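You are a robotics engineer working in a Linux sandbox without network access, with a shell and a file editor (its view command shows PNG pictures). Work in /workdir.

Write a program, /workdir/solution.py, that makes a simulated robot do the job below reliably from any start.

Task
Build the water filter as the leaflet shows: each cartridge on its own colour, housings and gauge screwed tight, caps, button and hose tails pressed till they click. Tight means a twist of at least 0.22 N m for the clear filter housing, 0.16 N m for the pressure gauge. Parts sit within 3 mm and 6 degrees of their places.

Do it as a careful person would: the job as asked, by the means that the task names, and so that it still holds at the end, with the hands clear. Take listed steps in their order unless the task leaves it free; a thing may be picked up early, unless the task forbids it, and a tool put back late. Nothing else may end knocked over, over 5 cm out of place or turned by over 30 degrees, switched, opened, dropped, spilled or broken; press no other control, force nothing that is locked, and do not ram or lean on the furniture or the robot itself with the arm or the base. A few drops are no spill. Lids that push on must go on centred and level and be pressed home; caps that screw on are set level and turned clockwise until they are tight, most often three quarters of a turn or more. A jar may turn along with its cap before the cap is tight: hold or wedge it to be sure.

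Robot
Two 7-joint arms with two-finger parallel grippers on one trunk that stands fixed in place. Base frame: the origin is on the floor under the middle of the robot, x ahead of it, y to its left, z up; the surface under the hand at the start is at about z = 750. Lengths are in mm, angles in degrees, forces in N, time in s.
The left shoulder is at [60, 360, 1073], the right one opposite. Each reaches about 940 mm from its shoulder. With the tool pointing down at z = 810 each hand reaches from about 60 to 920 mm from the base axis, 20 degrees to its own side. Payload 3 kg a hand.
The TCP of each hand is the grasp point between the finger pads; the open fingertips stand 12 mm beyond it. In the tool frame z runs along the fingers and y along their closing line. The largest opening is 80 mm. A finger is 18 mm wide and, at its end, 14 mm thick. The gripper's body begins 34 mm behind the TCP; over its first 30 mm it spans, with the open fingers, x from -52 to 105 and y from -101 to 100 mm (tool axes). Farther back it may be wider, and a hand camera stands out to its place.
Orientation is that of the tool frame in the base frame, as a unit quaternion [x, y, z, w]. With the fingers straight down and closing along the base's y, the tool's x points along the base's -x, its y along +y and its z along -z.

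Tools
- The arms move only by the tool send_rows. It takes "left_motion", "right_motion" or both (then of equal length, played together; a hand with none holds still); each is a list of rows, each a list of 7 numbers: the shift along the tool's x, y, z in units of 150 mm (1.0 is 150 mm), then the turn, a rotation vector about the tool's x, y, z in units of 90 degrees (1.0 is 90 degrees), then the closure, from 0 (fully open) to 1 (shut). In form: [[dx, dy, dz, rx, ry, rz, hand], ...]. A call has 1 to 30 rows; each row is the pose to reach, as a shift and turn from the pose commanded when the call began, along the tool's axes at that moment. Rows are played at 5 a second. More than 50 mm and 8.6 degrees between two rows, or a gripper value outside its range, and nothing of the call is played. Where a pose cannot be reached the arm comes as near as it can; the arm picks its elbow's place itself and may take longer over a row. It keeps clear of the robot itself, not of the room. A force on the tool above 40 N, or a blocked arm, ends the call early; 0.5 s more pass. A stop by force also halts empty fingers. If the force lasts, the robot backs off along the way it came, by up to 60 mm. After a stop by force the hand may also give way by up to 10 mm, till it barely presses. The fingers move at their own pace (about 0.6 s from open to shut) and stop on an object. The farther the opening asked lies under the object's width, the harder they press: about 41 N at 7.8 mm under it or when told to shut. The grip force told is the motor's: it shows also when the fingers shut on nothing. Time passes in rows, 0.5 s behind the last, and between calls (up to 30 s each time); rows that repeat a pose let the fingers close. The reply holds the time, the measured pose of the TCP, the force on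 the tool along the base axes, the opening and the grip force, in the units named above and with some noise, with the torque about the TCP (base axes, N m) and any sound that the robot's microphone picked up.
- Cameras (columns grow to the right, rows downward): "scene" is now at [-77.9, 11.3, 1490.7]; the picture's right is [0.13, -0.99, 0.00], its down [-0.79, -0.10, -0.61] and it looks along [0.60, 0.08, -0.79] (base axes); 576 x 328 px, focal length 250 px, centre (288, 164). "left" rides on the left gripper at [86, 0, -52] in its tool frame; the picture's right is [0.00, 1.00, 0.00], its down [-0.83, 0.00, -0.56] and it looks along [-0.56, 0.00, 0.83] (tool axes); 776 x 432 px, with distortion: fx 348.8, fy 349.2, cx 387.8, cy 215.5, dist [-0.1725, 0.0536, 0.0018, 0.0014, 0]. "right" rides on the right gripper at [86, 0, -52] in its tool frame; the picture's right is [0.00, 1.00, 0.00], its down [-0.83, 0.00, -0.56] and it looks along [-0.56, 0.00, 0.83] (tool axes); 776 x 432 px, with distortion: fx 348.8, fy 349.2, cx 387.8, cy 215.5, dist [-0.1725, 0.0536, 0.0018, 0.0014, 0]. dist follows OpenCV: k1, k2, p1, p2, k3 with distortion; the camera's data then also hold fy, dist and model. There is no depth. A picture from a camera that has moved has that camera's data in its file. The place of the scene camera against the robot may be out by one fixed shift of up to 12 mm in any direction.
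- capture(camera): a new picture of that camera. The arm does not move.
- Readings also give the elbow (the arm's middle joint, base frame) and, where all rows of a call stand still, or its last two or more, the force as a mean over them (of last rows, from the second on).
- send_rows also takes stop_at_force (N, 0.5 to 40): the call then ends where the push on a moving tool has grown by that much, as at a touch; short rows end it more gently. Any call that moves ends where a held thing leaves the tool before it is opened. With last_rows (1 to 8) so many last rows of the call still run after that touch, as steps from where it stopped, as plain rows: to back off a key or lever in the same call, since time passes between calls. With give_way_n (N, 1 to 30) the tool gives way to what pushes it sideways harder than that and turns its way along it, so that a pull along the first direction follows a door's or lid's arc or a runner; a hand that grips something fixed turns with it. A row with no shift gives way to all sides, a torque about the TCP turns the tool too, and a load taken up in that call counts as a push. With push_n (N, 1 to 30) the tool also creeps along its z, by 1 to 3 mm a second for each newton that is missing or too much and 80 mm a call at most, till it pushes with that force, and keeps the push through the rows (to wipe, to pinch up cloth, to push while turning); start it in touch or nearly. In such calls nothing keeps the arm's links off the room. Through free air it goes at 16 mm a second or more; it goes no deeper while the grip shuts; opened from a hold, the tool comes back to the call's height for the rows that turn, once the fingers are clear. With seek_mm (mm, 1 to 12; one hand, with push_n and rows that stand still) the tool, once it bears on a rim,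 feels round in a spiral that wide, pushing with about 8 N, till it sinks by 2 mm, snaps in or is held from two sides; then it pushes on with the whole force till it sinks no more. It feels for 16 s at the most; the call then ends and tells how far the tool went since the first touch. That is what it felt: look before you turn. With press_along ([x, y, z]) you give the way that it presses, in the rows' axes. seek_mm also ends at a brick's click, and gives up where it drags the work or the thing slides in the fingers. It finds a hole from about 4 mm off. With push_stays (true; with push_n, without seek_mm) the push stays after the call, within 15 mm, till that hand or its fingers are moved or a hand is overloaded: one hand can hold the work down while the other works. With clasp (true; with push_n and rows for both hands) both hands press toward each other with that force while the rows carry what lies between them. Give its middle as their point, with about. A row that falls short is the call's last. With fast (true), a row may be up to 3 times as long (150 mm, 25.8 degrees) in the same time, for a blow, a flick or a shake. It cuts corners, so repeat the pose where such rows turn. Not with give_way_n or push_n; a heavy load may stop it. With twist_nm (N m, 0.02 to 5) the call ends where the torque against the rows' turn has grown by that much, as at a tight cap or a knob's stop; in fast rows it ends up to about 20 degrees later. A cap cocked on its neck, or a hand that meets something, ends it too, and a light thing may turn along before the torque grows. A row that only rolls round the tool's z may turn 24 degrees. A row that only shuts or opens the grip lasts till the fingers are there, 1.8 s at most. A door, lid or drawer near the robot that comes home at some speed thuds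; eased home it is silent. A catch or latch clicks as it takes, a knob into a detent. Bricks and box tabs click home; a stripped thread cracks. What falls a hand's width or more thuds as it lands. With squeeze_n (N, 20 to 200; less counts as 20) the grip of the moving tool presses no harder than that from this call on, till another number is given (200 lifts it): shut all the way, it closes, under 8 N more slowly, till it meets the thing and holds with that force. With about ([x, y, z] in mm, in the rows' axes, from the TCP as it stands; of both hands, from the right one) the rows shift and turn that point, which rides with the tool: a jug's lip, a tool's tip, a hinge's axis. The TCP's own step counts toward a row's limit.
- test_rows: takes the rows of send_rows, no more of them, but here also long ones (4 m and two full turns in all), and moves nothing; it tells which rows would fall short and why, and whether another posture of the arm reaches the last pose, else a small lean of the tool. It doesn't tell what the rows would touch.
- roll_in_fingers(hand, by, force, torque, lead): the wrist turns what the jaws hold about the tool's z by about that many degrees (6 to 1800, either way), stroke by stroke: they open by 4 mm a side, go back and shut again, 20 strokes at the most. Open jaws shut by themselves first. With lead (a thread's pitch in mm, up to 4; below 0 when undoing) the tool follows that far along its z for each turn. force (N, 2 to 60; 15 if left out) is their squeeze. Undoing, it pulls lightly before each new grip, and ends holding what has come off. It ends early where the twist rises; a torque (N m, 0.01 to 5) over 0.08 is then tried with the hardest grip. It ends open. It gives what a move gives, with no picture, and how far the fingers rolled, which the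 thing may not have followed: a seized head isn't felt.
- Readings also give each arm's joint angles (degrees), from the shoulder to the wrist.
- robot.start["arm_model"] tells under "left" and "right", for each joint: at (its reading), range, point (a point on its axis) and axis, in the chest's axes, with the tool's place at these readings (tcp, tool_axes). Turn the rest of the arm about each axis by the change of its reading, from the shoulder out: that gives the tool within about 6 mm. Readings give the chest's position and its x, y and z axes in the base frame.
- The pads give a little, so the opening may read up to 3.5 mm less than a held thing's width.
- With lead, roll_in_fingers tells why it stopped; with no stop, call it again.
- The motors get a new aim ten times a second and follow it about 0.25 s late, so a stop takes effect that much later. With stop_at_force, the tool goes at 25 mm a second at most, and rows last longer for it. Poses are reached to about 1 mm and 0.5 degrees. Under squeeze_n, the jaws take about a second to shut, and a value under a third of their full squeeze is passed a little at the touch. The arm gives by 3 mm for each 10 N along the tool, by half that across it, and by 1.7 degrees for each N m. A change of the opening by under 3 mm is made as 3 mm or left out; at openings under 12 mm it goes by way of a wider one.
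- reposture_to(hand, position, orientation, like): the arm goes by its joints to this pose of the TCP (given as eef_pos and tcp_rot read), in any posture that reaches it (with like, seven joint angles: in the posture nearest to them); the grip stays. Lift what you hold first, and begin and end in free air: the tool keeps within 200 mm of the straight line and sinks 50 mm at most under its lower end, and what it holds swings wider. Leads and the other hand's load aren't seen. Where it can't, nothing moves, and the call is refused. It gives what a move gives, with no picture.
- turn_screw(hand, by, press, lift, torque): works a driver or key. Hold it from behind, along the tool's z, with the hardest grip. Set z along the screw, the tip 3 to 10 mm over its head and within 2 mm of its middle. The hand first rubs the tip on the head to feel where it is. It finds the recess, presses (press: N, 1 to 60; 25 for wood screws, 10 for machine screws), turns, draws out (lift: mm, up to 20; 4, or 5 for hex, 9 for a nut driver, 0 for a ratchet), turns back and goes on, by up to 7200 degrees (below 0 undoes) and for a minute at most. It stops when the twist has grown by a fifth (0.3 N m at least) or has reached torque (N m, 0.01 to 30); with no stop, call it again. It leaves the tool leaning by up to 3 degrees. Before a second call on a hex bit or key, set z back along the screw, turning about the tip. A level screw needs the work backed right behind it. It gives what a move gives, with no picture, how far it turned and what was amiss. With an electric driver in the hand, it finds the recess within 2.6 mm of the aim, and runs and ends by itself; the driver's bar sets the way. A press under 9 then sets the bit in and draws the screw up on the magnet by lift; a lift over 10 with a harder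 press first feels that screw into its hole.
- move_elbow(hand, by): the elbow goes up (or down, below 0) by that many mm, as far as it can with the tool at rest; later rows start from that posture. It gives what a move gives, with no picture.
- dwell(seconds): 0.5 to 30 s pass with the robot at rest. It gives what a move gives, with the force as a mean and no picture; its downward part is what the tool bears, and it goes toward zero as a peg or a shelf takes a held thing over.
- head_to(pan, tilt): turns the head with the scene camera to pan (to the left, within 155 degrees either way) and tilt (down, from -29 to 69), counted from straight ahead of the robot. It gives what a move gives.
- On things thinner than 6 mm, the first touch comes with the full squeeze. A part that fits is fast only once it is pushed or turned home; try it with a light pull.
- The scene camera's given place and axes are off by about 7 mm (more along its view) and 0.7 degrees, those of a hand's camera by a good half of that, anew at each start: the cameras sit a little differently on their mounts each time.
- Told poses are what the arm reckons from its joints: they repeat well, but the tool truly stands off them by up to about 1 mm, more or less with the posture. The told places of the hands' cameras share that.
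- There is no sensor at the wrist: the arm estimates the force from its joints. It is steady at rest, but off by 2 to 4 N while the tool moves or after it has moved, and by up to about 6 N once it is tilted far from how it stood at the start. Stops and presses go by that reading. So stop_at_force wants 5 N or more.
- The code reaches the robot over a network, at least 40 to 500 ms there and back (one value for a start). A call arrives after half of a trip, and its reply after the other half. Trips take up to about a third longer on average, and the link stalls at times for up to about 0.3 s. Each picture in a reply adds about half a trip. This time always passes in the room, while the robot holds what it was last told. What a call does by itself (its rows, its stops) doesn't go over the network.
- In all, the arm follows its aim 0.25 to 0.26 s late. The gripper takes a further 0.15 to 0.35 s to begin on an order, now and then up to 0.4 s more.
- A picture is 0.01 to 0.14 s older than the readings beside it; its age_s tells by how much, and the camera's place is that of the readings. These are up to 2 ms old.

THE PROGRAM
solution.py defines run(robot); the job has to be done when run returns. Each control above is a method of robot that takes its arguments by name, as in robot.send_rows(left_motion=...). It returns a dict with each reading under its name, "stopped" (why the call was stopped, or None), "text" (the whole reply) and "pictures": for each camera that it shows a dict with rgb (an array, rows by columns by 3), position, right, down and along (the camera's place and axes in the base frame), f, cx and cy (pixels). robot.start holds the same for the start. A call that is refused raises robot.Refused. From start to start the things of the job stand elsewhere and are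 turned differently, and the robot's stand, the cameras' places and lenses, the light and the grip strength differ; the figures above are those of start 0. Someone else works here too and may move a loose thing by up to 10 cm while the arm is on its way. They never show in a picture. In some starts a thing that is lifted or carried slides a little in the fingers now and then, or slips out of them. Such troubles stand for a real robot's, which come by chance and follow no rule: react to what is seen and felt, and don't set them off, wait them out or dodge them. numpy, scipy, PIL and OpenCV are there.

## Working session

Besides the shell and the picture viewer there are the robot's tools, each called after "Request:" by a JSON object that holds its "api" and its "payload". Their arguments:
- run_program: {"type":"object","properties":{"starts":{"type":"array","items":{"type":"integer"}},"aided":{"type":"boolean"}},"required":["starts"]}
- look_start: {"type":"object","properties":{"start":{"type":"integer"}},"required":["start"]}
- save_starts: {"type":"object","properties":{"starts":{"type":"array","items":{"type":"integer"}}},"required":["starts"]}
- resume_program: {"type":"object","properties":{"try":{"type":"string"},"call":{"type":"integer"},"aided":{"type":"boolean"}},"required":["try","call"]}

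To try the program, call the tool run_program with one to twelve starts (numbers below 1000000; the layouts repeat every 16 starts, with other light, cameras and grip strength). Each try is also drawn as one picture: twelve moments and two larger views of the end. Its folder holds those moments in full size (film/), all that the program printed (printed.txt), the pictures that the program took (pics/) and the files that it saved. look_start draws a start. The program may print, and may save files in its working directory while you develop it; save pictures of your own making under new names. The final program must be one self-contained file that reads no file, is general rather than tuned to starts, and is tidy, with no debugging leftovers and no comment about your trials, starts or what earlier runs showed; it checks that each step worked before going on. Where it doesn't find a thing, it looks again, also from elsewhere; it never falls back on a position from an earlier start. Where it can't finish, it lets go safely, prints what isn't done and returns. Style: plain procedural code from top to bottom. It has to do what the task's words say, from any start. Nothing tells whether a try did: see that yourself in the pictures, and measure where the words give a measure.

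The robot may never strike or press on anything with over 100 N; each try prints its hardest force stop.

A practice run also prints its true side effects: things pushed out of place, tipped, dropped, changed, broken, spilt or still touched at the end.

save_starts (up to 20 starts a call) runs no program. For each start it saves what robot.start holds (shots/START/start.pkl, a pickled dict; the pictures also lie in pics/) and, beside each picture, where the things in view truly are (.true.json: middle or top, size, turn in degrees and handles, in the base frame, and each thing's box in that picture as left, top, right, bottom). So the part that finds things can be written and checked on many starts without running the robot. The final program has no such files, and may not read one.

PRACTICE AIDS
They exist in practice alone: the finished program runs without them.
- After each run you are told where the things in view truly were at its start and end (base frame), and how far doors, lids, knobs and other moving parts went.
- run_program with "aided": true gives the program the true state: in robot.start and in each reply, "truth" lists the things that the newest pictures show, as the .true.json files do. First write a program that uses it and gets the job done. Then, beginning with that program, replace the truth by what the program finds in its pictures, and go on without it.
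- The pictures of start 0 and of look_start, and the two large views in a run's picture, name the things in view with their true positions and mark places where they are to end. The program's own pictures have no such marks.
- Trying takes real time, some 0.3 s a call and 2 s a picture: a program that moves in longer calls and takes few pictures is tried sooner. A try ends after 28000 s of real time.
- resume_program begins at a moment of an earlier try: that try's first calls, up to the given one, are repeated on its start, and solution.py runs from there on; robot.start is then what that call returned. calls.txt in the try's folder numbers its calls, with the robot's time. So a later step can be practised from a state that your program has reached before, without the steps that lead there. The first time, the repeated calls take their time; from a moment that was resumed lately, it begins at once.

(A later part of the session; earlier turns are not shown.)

```bash
cd /workdir && ls && cat mk.sh && wc -l src/*.py
```

```text
__pycache__
dev0.py
e1.py
e2.py
e2h.py
e3.py
e4.py
e5.py
ld.py
lg.sh
mk.sh
mont.py
ov.py
pics
pm.py
pm2.py
runs
shots
sol.py
solution.py
src
src_018
start0
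t1.py
t10.py
t11.py
t12.py
t13.py
t14.py
t15.py
t16.py
t17.py
t18.py
t19.py
t2.py
t20.py
t21.py
t22.py
t23.py
t24.py
t25.py
t3.py
t4.py
t5.py
t6.py
t7.py
t8.py
t9.py
v
#!/bin/bash
# mk.sh [exp.py] : solution.py = sources + dev helpers (+ experiment)
cd /workdir; (echo "import os;os.environ['OMP_NUM_THREADS']=os.environ['OPENBLAS_NUM_THREADS']='1'"; cat src/[a-y]_*.py src/dev.py $1) > solution.py; python3 -m py_compile solution.py
   67 src/a_head.py
   58 src/b_kin.py
  129 src/c_move.py
  160 src/d_cam.py
   54 src/dev.py
  139 src/e_model.py
  148 src/f_fit.py
  161 src/g_find.py
  118 src/h_clear.py
  148 src/i_look.py
  221 src/j_take.py
  249 src/k_mount.py
  107 src/l_run.py
 1759 total
```

```bash
cd /workdir && cat src/a_head.py src/b_kin.py src/c_move.py
```

```text
import cv2
import numpy as np
from scipy.spatial import cKDTree
from scipy.spatial.transform import Rotation

HANDS = ("left", "right")
OTHER = {"left": "right", "right": "left"}
SIDE = {"left": 1.0, "right": -1.0}
UP = np.array([0.0, 0.0, 1.0])
DOWN = np.diag([-1.0, 1.0, -1.0])           # fingers down, camera towards the robot

S = {}                                      # the robot, its last readings and all that is known of the bench


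class Trouble(Exception):
    """A step did not go as planned."""


# ---------------------------------------------------------------- geometry

def unit(v):
    v = np.asarray(v, float)
    return v / np.maximum(np.linalg.norm(v, axis=-1, keepdims=True), 1e-9)


def turn(axis, degrees):
    return Rotation.from_rotvec(unit(axis) * np.radians(degrees)).as_matrix()


def rotvec(matrix):
    return Rotation.from_matrix(matrix).as_rotvec(degrees=True)


def from_rotvec(degrees):
    return Rotation.from_rotvec(np.array(degrees, float), degrees=True).as_matrix()


def angle_of(matrix):
    return np.linalg.norm(rotvec(matrix), axis=-1)


def angle_between(a, b):
    return float(np.degrees(np.arccos(np.clip(unit(a) @ unit(b), -1, 1))))


def heading(degrees):
    a = np.radians(degrees)
    return np.stack([np.cos(a), np.sin(a), np.zeros_like(a)], -1)


def frame(z, x):
    """The axes with this z, and with x as near to the given one as can be."""
    z = unit(z)
    y = unit(np.cross(z, x))
    return np.stack([np.cross(y, z), y, z], -1)


def tool_down(yaw, lean=0.0):
    """The tool pointing down, turned by yaw; lean tips the camera's view towards straight down."""
    return turn(UP, yaw) @ turn([0, 1, 0], lean) @ DOWN


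def swing(a, b):
    """The shortest turn that takes direction a to direction b."""
    axis = np.cross(a, b)
    return turn(axis, angle_between(a, b)) if np.linalg.norm(axis) > 1e-7 else np.eye(3)


# ---------------------------------------------------------------- arm kinematics

def forward(hand, q):
    """For joint angles (n, 7): the TCPs, the tool axes, and a point on each joint and its axis."""
    model = S["arms"][hand]
    q = np.radians(np.atleast_2d(q) - model["at"])
    rot, shift = np.tile(np.eye(3), (len(q), 1, 1)), np.tile(S["chest"], (len(q), 1))
    points, axes = [], []
    for j in range(7):
        point, axis = model["point"][j], model["axis"][j]
        points.append(rot @ point + shift)
        axes.append(rot @ axis)
        k = np.array([[0, -axis[2], axis[1]], [axis[2], 0, -axis[0]], [-axis[1], axis[0], 0]])
        rot = rot @ (np.eye(3) + np.sin(q[:, j, None, None]) * k + (1 - np.cos(q[:, j, None, None])) * (k @ k))
        shift = points[-1] - rot @ point
    return rot @ model["tcp"] + shift, rot @ model["tool_axes"].T, np.stack(points, 1), np.stack(axes, 1)


def inverse(hand, p, rot, q, rounds=32):
    """Joint angles for the poses (n), starting at q, and how awkward each posture is (infinite: out of reach)."""
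    low, high = S["arms"][hand]["range"].T
    p, rot = np.reshape(p, (-1, 3)), np.reshape(rot, (-1, 3, 3))
    q = np.array(np.broadcast_to(q, (len(p), 7)), float)
    for step in range(rounds + 1):
        tcp, tool, points, axes = forward(hand, q)
        miss = np.hstack([(p - tcp) / 300, Rotation.from_matrix(rot @ tool.transpose(0, 2, 1)).as_rotvec()])
        if step == rounds:
            break
        jac = np.concatenate([np.cross(axes, tcp[:, None] - points) / 300, axes], 2)
        solver = jac @ np.linalg.inv(jac.transpose(0, 2, 1) @ jac + 4e-4 * np.eye(6))
        drift = np.zeros_like(q)
        if step < rounds - 6:
            drift = 0.25 * (np.exp((low - q) / 18) - np.exp((q - high) / 18))
            drift[:, 2] -= 0.12 * np.radians(q[:, 2])
        miss = miss - np.einsum("nji,nj->ni", jac, drift)
        change = np.degrees(drift + np.einsum("nji,ni->nj", solver, miss))
        change /= np.maximum(1, np.abs(change).max(1, keepdims=True) / 15)
        q = np.clip(q + change, low + 1, high - 1)
    room = np.minimum(q - low, high - q)
    room[:, 3] = np.minimum(room[:, 3], q[:, 3] - 32)
    awkward = ((np.maximum(30 - room, 0) / 8) ** 2).sum(1) + (q[:, 2] / 15) ** 2
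    return q, np.where((np.linalg.norm(miss, axis=1) < 0.004) & (room.min(1) > 4), awkward, np.inf)


def postures(hand, p, rot):
    """The easiest elbow-up posture for each pose, and how awkward it is."""
    p, rot = np.reshape(p, (-1, 3)), np.reshape(rot, (-1, 3, 3))
    low, high = S["arms"][hand]["range"][6]
    bearing = np.degrees(np.arctan2(p[:, 1] - 360 * SIDE[hand], p[:, 0] - 60))
    seed = np.tile([0.0, 5, 0, 120, 0, 60, 0], (len(p), 1))
    seed[:, 0] = -SIDE[hand] * bearing
    _, tool, _, _ = forward(hand, seed)
    rest = Rotation.from_matrix(tool.transpose(0, 2, 1) @ rot).as_quat()
    roll = SIDE[hand] * -np.degrees(2 * np.arctan2(rest[:, 2], rest[:, 3]))
    seed[:, 6] = np.clip((roll - (low + high) / 2 + 180) % 360 - 180 + (low + high) / 2, low + 5, high - 5)
    return inverse(hand, p, rot, seed)


# ---------------------------------------------------------------- moving

def call(name, **arguments):
    try:
        reply = getattr(S["robot"], name)(**arguments)
    except S["robot"].Refused as refusal:
        raise Trouble(f"{name} was refused: {refusal}")
    if "left_eef_pos" in reply:
        S["reading"] = reply
    heard = " ".join(text for text in reply["text"].splitlines() if text.startswith("heard"))
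    S["clicked"] |= "snap" in heard or "click" in heard
    trace_call(name, arguments, reply)  #DEV
    return reply


def reading(hand, what):
    return np.array(S["reading"][f"{hand}_{what}"], float)


def tool_pose(hand):
    return reading(hand, "eef_pos"), Rotation.from_quat(reading(hand, "tcp_rot")).as_matrix()


def aimed_pose(hand):
    """The pose that rows count from: between the last one asked for and the measured one."""
    p, rot = tool_pose(hand)
    aim = S["aim"].get(hand)
    if aim is None or np.linalg.norm(aim[0] - p) > 3 or angle_of(aim[1] @ rot.T) > 1.5:
        return p, rot
    return p + 0.6 * (aim[0] - p), from_rotvec(0.6 * rotvec(aim[1] @ rot.T)) @ rot


def arrived(hand, p, rot):
    here = tool_pose(hand)
    return np.linalg.norm(here[0] - p) < 4 and angle_of(here[1] @ rot.T) < 3


def send_rows(hand, steps, **options):
    """Play steps of a shift (mm) and a turn (degrees) along the tool's axes, and an opening (mm)."""
    rows = [[*(float(v) / 150 for v in shift), *(float(v) / 90 for v in spin), float(np.clip(1 - gap / 80, 0, 1))]
            for shift, spin, gap in steps]
    S["aim"][hand], S["gap"][hand], S["busy"] = None, steps[-1][2], hand
    reply = call("send_rows", **{hand + "_motion": rows}, **options)
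    if held(hand) and S["gap"][hand] == 0 and reading(hand, "opening") < held(hand)["width"] - 3:
        held(hand)["width"] = reading(hand, "opening")
        raise Trouble(f"the {held(hand)['kind']} has slipped")
    return reply


def send(hand, poses, **options):
    """Play these poses (base frame). Tells whether the call was stopped."""
    for first in range(0, len(poses), 30):
        (p0, rot0), some = aimed_pose(hand), poses[first:first + 30]
        if send_rows(hand, [(rot0.T @ (p - p0), rotvec(rot0.T @ rot), S["gap"][hand]) for p, rot in some], **options)["stopped"]:
            return True
        S["aim"][hand] = None if "push_n" in options else some[-1]
        if first + 30 < len(poses) and not arrived(hand, *some[-1]):
            return True
    return False


def line(start, end, step=40.0):
    """Poses along the straight way from start to end."""
    (p0, rot0), (p1, rot1) = start, end
    w = rotvec(rot1 @ rot0.T)
    n = int(max(np.linalg.norm(p1 - p0) / step, np.linalg.norm(w) / 7)) + 1
    return [(p0 + (p1 - p0) * i / n, from_rotvec(w * i / n) @ rot0) for i in range(1, n + 1)]


def move(hand, p, rot, step=30.0):
    """Go straight to a pose through free air."""
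    if send(hand, line(aimed_pose(hand), (p, rot), step) + [(p, rot)]):
        raise Trouble(f"the {hand} hand was stopped on its way")


def feel_to(hand, p, rot, step=5.0):
    """Come into line with a pose and go to it along the fingers, ending at a touch. Tells how far short it fell."""
    for _ in range(2):
        start = aimed_pose(hand)
        far = (p - start[0]) @ rot[:, 2]
        above, near = (p - rot[:, 2] * far, rot), (p - rot[:, 2] * min(far, 4), rot)
        stopped = send(hand, line(start, above, 5) + line(above, near, step) + line(near, (p, rot), 1.5), stop_at_force=7)
        short = float((p - tool_pose(hand)[0]) @ rot[:, 2])
        if not stopped or short < 1.5 or reading(hand, "force") @ rot[:, 2] < -5:
            break
    return short


def pull_free(hand, poses):
    """Play poses that lead away from the work, and come back if something heavy hangs on the hand."""
    start, before = aimed_pose(hand), reading(hand, "force")[2]
    if send(hand, poses, stop_at_force=7) and reading(hand, "force")[2] > min(before, 0) - 5:
        send(hand, line(aimed_pose(hand), poses[-1], 5))
    if reading(hand, "force")[2] < min(before, 0) - 5:
        send(hand, line(aimed_pose(hand), start, 3))
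        return False
    return True


def back_off(hand, far):
    p, rot = aimed_pose(hand)
    move(hand, p - rot[:, 2] * far, rot, step=20)


def grip(hand, gap, squeeze=200):
    """Open or shut the fingers, and tell the opening."""
    S["gap"][hand] = gap
    send(hand, [aimed_pose(hand)], squeeze_n=squeeze)
    return float(reading(hand, "opening"))


def go_by_joints(hand, p, rot):
    quaternion, like = Rotation.from_matrix(rot).as_quat(), postures(hand, p, rot)[0][0]
    S["aim"][hand], S["busy"] = None, hand
    if call("reposture_to", hand=hand, position=p.tolist(), orientation=quaternion.tolist(), like=like.tolist())["stopped"]:
        raise Trouble(f"the {hand} arm was stopped on its way")


def begin(robot):
    start = robot.start
    S.update(robot=robot, reading=start, aim={}, gap={hand: 80.0 for hand in HANDS}, busy=HANDS[0], clicked=False, spot=None,
             failed=[], lost=set(), step=None, fix={}, mount={}, gain={}, things=[], leaflet=[], fixtures=[], chest=np.array(start["chest position"], float),
             arms={hand: {k: np.array(v) for k, v in start["arm_model"][hand].items()} for hand in HANDS})
    for hand in HANDS:
        S["arms"][hand]["axis"] = unit(S["arms"][hand]["axis"])
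        picture, (p, rot) = start["pictures"][hand], tool_pose(hand)
        S["mount"][hand] = (rot.T @ (np.array(picture["position"]) - p),
                            rot.T @ np.array([picture[k] for k in ("right", "down", "along")]).T)
```

```bash
cd /workdir && cat src/d_cam.py src/e_model.py
```

```text
# ---------------------------------------------------------------- cameras

def make_view(picture, hand=None):
    """A picture with its camera. For a hand camera the tool's pose at the moment of the picture is kept."""
    view = dict(hand=hand, rgb=picture["rgb"], smooth=cv2.GaussianBlur(picture["rgb"].astype(np.float32), (0, 0), 0.7),
                told=np.array(picture["position"], float),
                told_axes=Rotation.from_matrix(np.array([picture[k] for k in ("right", "down", "along")]).T).as_matrix(),
                focal=np.array([picture["f"], picture.get("fy", picture["f"])]),
                centre=np.array([picture["cx"], picture["cy"]]) - 0.5,
                dist=np.array(picture.get("dist", np.zeros(5)), float))
    if hand:
        place, axes = S["mount"][hand]
        view["tool_axes"] = view["told_axes"] @ axes.T
        view["tcp"] = view["told"] - view["tool_axes"] @ place
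        view["gap"] = float(reading(hand, "opening"))
    return correct(view, S["fix"].get(hand, np.zeros(6)))


def correct(view, fix):
    """Shift (mm) and turn (degrees) the camera from its told place, in its own axes."""
    view["eye"] = view["told"] + view["told_axes"] @ fix[:3]
    view["axes"] = view["told_axes"] @ from_rotvec(fix[3:])
    return view


def project(view, points):
    """Pixels of points (..., 3); what is behind the camera or far aside gets a place outside the picture."""
    c = (points - view["eye"]) @ view["axes"]
    z = np.maximum(c[..., 2], 1e-3)
    x, y = np.clip(c[..., 0] / z, -3, 3), np.clip(c[..., 1] / z, -3, 3)
    k1, k2, p1, p2, _ = view["dist"]
    r2 = x * x + y * y
    bend = 1 + k1 * r2 + k2 * r2 * r2
    return np.stack([x * bend + 2 * p1 * x * y + p2 * (r2 + 2 * x * x),
                     y * bend + p1 * (r2 + 2 * y * y) + 2 * p2 * x * y], -1) * view["focal"] + view["centre"]


def in_picture(view, px, border=4):
    return ((px > border) & (px < np.array(view["rgb"].shape[1::-1]) - 1 - border)).all(-1)


def camera_rays(view, pixels):
    k = np.array([[view["focal"][0], 0, view["centre"][0]], [0, view["focal"][1], view["centre"][1]], [0, 0, 1]])
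    flat = cv2.undistortPointsIter(np.array(pixels, float).reshape(-1, 1, 2), k, view["dist"], None, None,
                                   (cv2.TERM_CRITERIA_COUNT, 25, 0))[:, 0]
    return unit(np.hstack([flat, np.ones((len(flat), 1))]))


def meet(eye_a, ray_a, eye_b, ray_b):
    """For pairs of rays: their miss as an angle, and the point where they come closest."""
    normal, span = np.cross(ray_a, ray_b), eye_b - eye_a
    size = np.maximum((normal * normal).sum(-1), 1e-9)
    far_a, far_b = (np.cross(span, ray_b) * normal).sum(-1) / size, (np.cross(span, ray_a) * normal).sum(-1) / size
    miss = (span * normal).sum(-1) / np.sqrt(size) / np.maximum(np.hypot(far_a, far_b), 50)
    return miss, (eye_a + ray_a * far_a[:, None] + eye_b + ray_b * far_b[:, None]) / 2


def matched_rays(views):
    """Features seen in two pictures: the numbers of the pictures and the rays in the cameras' axes."""
    sift, found = cv2.SIFT_create(1500, contrastThreshold=0.012, enable_precise_upscale=True), []
    for view in views:
        keys, looks = sift.detectAndCompute(cv2.cvtColor(view["rgb"], cv2.COLOR_RGB2GRAY), None)
        keep = [i for i, key in enumerate(keys) if key.size < 14]
        found.append((camera_rays(view, [keys[i].pt for i in keep]), looks[keep]))
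    pairs = []
    for i, a in enumerate(views):
        for j, b in enumerate(views[:i]):
            if np.linalg.norm(a["eye"] - b["eye"]) < 40:
                continue
            best = cv2.BFMatcher().knnMatch(found[i][1], found[j][1], k=2)
            good = np.array([(m.queryIdx, m.trainIdx) for m, n in best if m.distance < 0.75 * n.distance], int).reshape(-1, 2)
            ray_a, ray_b = found[i][0][good[:, 0]], found[j][0][good[:, 1]]
            miss, points = meet(a["eye"], ray_a @ a["axes"].T, b["eye"], ray_b @ b["axes"].T)
            keep = (np.abs(miss) < 0.035) & (points[:, 2] > 700) & (points[:, 2] < np.minimum(a["eye"], b["eye"])[2] - 90)
            keep &= ((ray_a @ a["axes"].T) * (ray_b @ b["axes"].T)).sum(1) < 0.99
            pairs += [(i, j, *ra, *rb) for ra, rb in zip(ray_a[keep], ray_b[keep])]
    pairs = np.array(pairs).reshape(-1, 8)
    return pairs[:, 0].astype(int), pairs[:, 1].astype(int), pairs[:, 2:5], pairs[:, 5:]


def sample(image, pixels):
    pixels = np.asarray(pixels, np.float32)
    flat = pixels.reshape(-1, 2)
    flat = np.pad(flat, ((0, -len(flat) % 512 or 512 * (len(flat) == 0)), (0, 0))).reshape(-1, 512, 2)
    values = cv2.remap(image, flat, None, cv2.INTER_LINEAR, borderMode=cv2.BORDER_REPLICATE)
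    return values.reshape((-1,) + image.shape[2:])[:pixels.size // 2].reshape(pixels.shape[:-1] + image.shape[2:])


def edge_pixels(view, edges):
    """Pixels and outward normals of edge points, each given as (point, step along the edge, step outward)."""
    px = project(view, edges)
    normal = unit(px[:, 1] - px[:, 0])[:, ::-1] * [1, -1]
    return px[:, 0], normal * np.sign(((px[:, 2] - px[:, 0]) * normal).sum(1))[:, None]


def pad_edges(view):
    """The four edges of each black finger pad that the hand's own camera sees well."""
    along, edges = np.linspace(0, 1, 8)[:, None], []
    for side in (-1, 1):
        for a, b, out in (((8.34, 9.41, -3.6), (8.34, 9.41, 7.9), (0, 1, 0)), ((6.3, 8.06, -5.56), (-6.3, 8.06, -5.56), (0, 1, 0)),
                          ((8.34, 2.5, 9.94), (8.34, 7.9, 9.94), (0, 0, 1)), ((-8.34, 1.5, -5.56), (-8.34, 6.6, -5.56), (-1, 0, 0))):
            p = np.array(a) * (1 - along) + np.array(b) * along + [0, view["gap"] / 2, 0]
            edges.append(np.stack([p, p + 0.02 * (np.array(b) - a), p + 0.3 * np.array(out)], 1) * [1, side, 1])
    return edge_pixels(view, view["tcp"] + np.concatenate(edges) @ view["tool_axes"].T)


def find_pads(views):
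    """Where the pads' edges are in the mean of one hand's pictures, in which all but the fingers is blurred."""
    grey = cv2.GaussianBlur(np.mean([view["rgb"].mean(2) for view in views], 0).astype(np.float32) + 1, (0, 0), 1)
    shifts = np.stack(np.meshgrid(np.arange(-45, 46.0), np.arange(-45, 46.0)), -1).reshape(-1, 1, 2)
    steps, found = np.arange(-7, 7.01, 0.25), []
    for px, normal in zip(*(np.split(a, 2) for a in pad_edges(views[0]))):
        bright = lambda out: np.log(sample(grey, px + shifts + out * normal))
        px = px + shifts[(np.minimum(bright(2.5) - bright(-2.5), 0.7) - 0.5 * bright(-4)).mean(1).argmax()]
        profile = sample(grey, px[:, None] + normal[:, None] * steps[:, None])
        found.append(px + normal * peak_centre(profile[:, 4:] - profile[:, :-4], steps[2:-2])[:, None])
    return np.concatenate(found)


def peak_centre(strength, steps, best=None):
    """For each row, the middle of its highest (or the given) peak."""
    best = strength.argmax(1) if best is None else best
    weight = np.maximum(strength - 0.6 * strength[np.arange(len(best)), best, None], 0) + 1e-9
    weight = weight * (np.abs(steps - steps[best, None]) < 2.1)
    return (weight * steps).sum(1) / weight.sum(1)


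def calibrate(views):
    """Find how the hand cameras really sit, from features seen in several pictures and from the finger pads."""
    i, j, ray_a, ray_b = matched_rays(views)
    told, axes = np.array([v["told"] for v in views]), np.array([v["told_axes"] for v in views])
    hand_of = np.array([HANDS.index(v["hand"]) for v in views])
    own = [[v for v in views if v["hand"] == hand] for hand in HANDS]
    pads = [find_pads(group) for group in own]

    def misses(x):
        fixes = x[:12].reshape(2, 6)[hand_of] + x[12:].reshape(-1, 6)
        eyes, turned = told + np.einsum("nij,nj->ni", axes, fixes[:, :3]), axes @ from_rotvec(fixes[:, 3:])
        miss, points = meet(eyes[i], np.einsum("nij,nj->ni", turned[i], ray_a), eyes[j], np.einsum("nij,nj->ni", turned[j], ray_b))
        rows = [350 * miss]
        for group, found, fix in zip(own, pads, x[:12].reshape(2, 6)):
            px, normal = pad_edges(correct(group[0], fix))
            rows.append(((found - px) * normal).sum(1))
        return np.concatenate(rows), points

    spread = np.r_[np.tile([3, 3, 4, 0.3, 0.3, 0.3], 2), np.tile([0.3, 0.3, 0.3, 0.03, 0.03, 0.03], len(views))]
    x = np.zeros(len(spread))
    for n, scale in enumerate((15, 10, 6, 4, 3, 2, 1.5, 1, 0.7, 0.7, 0.7, 0.7)):
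        miss, points = misses(x)
        if n % 4 == 0:
            jac = np.stack([(misses(x + 0.05 * e)[0] - miss) / 0.05 for e in np.eye(len(x))], 1)
        weight = 1 / (scale ** 2 + miss ** 2)
        x -= np.linalg.solve(jac.T @ (jac * weight[:, None]) + np.diag(spread ** -2), jac.T @ (weight * miss) + x / spread ** 2)
    for group, hand, fix in zip(own, HANDS, x[:12].reshape(2, 6)):
        S["fix"][hand] = fix
        for view in group:
            correct(view, fix)
    return points[np.abs(miss[:len(i)]) < 0.7]



# ---------------------------------------------------------------- the things' shapes

TABLE_Z, MAT_Z, PUCK_Z = 750.0, 757.0, 769.3
# Round parts, from the socket up, as tubes: colour, inner radius, outer radius, from, to.
SHAPES = {
    "button": [("yellow", 0, 9.65, 0.4, 16.5), ("hole", 0, 3.8, 0, 0.4)],
    "tail": [("brass", 0, 8.55, 0.2, 16.2), ("brass", 0, 4.8, 16.2, 31.4), ("brass", 0, 4.3, 31.4, 35.8),
             ("hole", 0, 4.0, 0, 0.2), ("hole", 0, 2.4, 35.8, 36)],
    "gauge": [("steel", 0, 18.4, 12.5, 27.8), ("white", 0, 18.2, 27.8, 28.1), ("brass", 0, 10.5, 0, 12.5)],
    "ring": [("red", 23.1, 27.45, 0.7, 4.4)],
    "cap": [("green", 0, 12.55, 0.2, 13.3), ("hole", 0, 5, 0, 0.2)],
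    "housing": [("pale", 0, 18.3, 135.7, 151.7), ("pale", 23, 27.9, 0.7, 13.4), ("clear", 0, 27, 13.4, 135.7)],
    "pin": [("wood", 0, 4.3, 0, 8)],
}
COLOURS = ("white", "black", "orange")
for colour in COLOURS:
    SHAPES[colour] = [(colour, 0, 16, 7, 92), (colour, 0, 16.45, 92, 98.8), ("steel", 0, 5, 98.8, 105.8),
                      ("white" if colour == "white" else "steel", 0, 16.1, 0.4, 7), ("hole", 0, 6, 0, 0.4)]
# The base in its own axes: half length, half width, corner radius and height of the slab, and what stands on it.
HALF_X, HALF_Y, CORNER, SLAB = 134.4, 65.3, 20.0, 30.0
BOSSES = {"white": (-85.0, 21.0), "black": (0.0, 21.0), "orange": (85.0, 21.0)}
PEGS = {"in": (-107.0, -43.0), "gauge": (-42.5, -43.0), "button": (42.5, -43.0), "out": (107.0, -43.0)}
BOSS_TOP, SPIGOT_TOP, PEG_TOP = 46.0, 66.0, 40.0


def new_thing(kind, p, rot):
    """A thing: p is the middle of its foot or socket, and the last column of rot is its axis."""
    return dict(kind=kind, p=np.array(p, float), rot=np.array(rot, float), on=None)


def things_of(kind):
    return [thing for thing in S["things"] if thing["kind"] == kind]


def held(hand):
    return next((thing for thing in S["things"] if thing["on"] == hand), None)


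def forget(thing):
    S["things"] = [other for other in S["things"] if other is not thing]
    S["lost"].add(thing["kind"])


def carrier_pose(carrier):
    return tool_pose(carrier) if carrier in HANDS else (S["base"]["p"], S["base"]["rot"])


def attach(thing, carrier):
    """From now on the thing goes along with a hand or with the base."""
    p, rot = carrier_pose(carrier)
    thing.update(on=carrier, local=(rot.T @ (thing["p"] - p), rot.T @ thing["rot"]))


def follow():
    """Bring the places of held and mounted things up to date."""
    for thing in S["things"]:
        if thing["on"]:
            p, rot = carrier_pose(thing["on"])
            thing["p"], thing["rot"] = p + rot @ thing["local"][0], rot @ thing["local"][1]


def tilt_of(thing):
    return angle_between(thing["rot"][:, 2], UP)


def height_of(kind):
    return max(tube[-1] for tube in own_tubes(kind))


def radius_of(kind):
    return max(tube[4] for tube in own_tubes(kind))


def middle(thing):
    return thing["p"] + thing["rot"][:, 2] * height_of(thing["kind"]) / 2


def own_tubes(kind):
    """Colour, x, y, inner radius, outer radius, from, to."""
    if kind != "base":
        return [(c, 0, 0, *sizes) for c, *sizes in SHAPES[kind]]
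    tubes = [("blue", x * (HALF_X - CORNER), y * (HALF_Y - CORNER), 0, CORNER, 2.2, SLAB - 1) for x in (-1, 1) for y in (-1, 1)]
    for colour, (x, y) in BOSSES.items():
        tubes += [("white", x, y, 0, 21.7, SLAB + 1, BOSS_TOP - 0.6), (colour, x, y, 0, 18.3, BOSS_TOP - 0.6, BOSS_TOP),
                  (colour, x, y, 0, 5.7, BOSS_TOP, SPIGOT_TOP - 0.6)]
    return tubes + [({"gauge": "brass", "button": "white"}.get(name, "steel"), x, y, 0, 3.3, SLAB, PEG_TOP - 0.6)
                    for name, (x, y) in PEGS.items()]


def lowest(thing):
    axis = thing["rot"][:, 2]
    return thing["p"][2] + min(min(z0 * axis[2], z1 * axis[2]) - outer * np.hypot(*axis[:2])
                               for _, _, _, _, outer, z0, z1 in own_tubes(thing["kind"]))


def finger_boxes(gap):
    """Lower and upper corners in the tool's axes."""
    half = gap / 2
    boxes = [((-9, half, -6), (9, half + 14.5, 12)), ((-10, half + 8, -14), (10, half + 21, -5)),
             ((-11, half + 11, -34), (11, half + 27, -14))]
    return boxes + [((a[0], -b[1], a[2]), (b[0], -a[1], b[2])) for a, b in boxes]


def solids(things, clear_too=False):
    """The tubes (colour, foot, axis, radii, length) and boxes (colour, place, axes, corners) of these things."""
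    tubes, boxes = [], []
    for thing in things:
        p, rot = thing["p"], thing["rot"]
        tubes += [(c, p + rot @ (x, y, z0), rot[:, 2], inner, outer, z1 - z0)
                  for c, x, y, inner, outer, z0, z1 in own_tubes(thing["kind"]) if clear_too or c != "clear"]
        if thing["kind"] == "base":
            boxes += [("blue", p, rot, (-x, -y, 2.2), (x, y, SLAB - 1)) for x, y in ((HALF_X, HALF_Y - CORNER), (HALF_X - CORNER, HALF_Y))]
    return tubes, boxes


def cast(eye, targets, tubes, boxes):
    """For rays from the eye through the targets: the number of the first solid met (-1: none) and how far it is."""
    d, far = unit(targets - eye), [np.full((len(targets), 1), 1e6)]
    with np.errstate(invalid="ignore", divide="ignore"):
        if tubes:
            foot, axis, inner, outer, length = (np.array(column) for column in list(zip(*tubes))[1:])
            o = eye - foot
            oz, dz = (o * axis).sum(1), d @ axis.T
            a, b, c = 1 - dz * dz + 1e-14, d @ o.T - oz * dz, (o * o).sum(1) - oz * oz
            root, hole = np.sqrt(b * b - a * (c - outer ** 2)), np.sqrt(b * b - a * (c - inner ** 2))
            enter = np.maximum((-b - root) / a, np.minimum(-oz / dz, (length - oz) / dz))
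            leave = np.minimum((-b + root) / a, np.maximum(-oz / dz, (length - oz) / dz))
            enter = np.where((enter > (-b - hole) / a) & (enter < (-b + hole) / a), (-b + hole) / a, enter)
            far.append(np.where((enter < leave) & (enter > 0), enter, np.inf))
        if boxes:
            p, rot, low, high = (np.array(column, float) for column in list(zip(*boxes))[1:])
            o, e = np.einsum("bi,bij->jb", eye - p, rot)[:, None], d @ rot.transpose(2, 1, 0)
            one, two = (low.T[:, None] - o) / e, (high.T[:, None] - o) / e
            enter, leave = np.minimum(one, two).max(0), np.maximum(one, two).min(0)
            far.append(np.where((enter < leave) & (enter > 0), enter, np.inf))
    far = np.hstack(far)
    return far.argmin(1) - 1, far.min(1)
```

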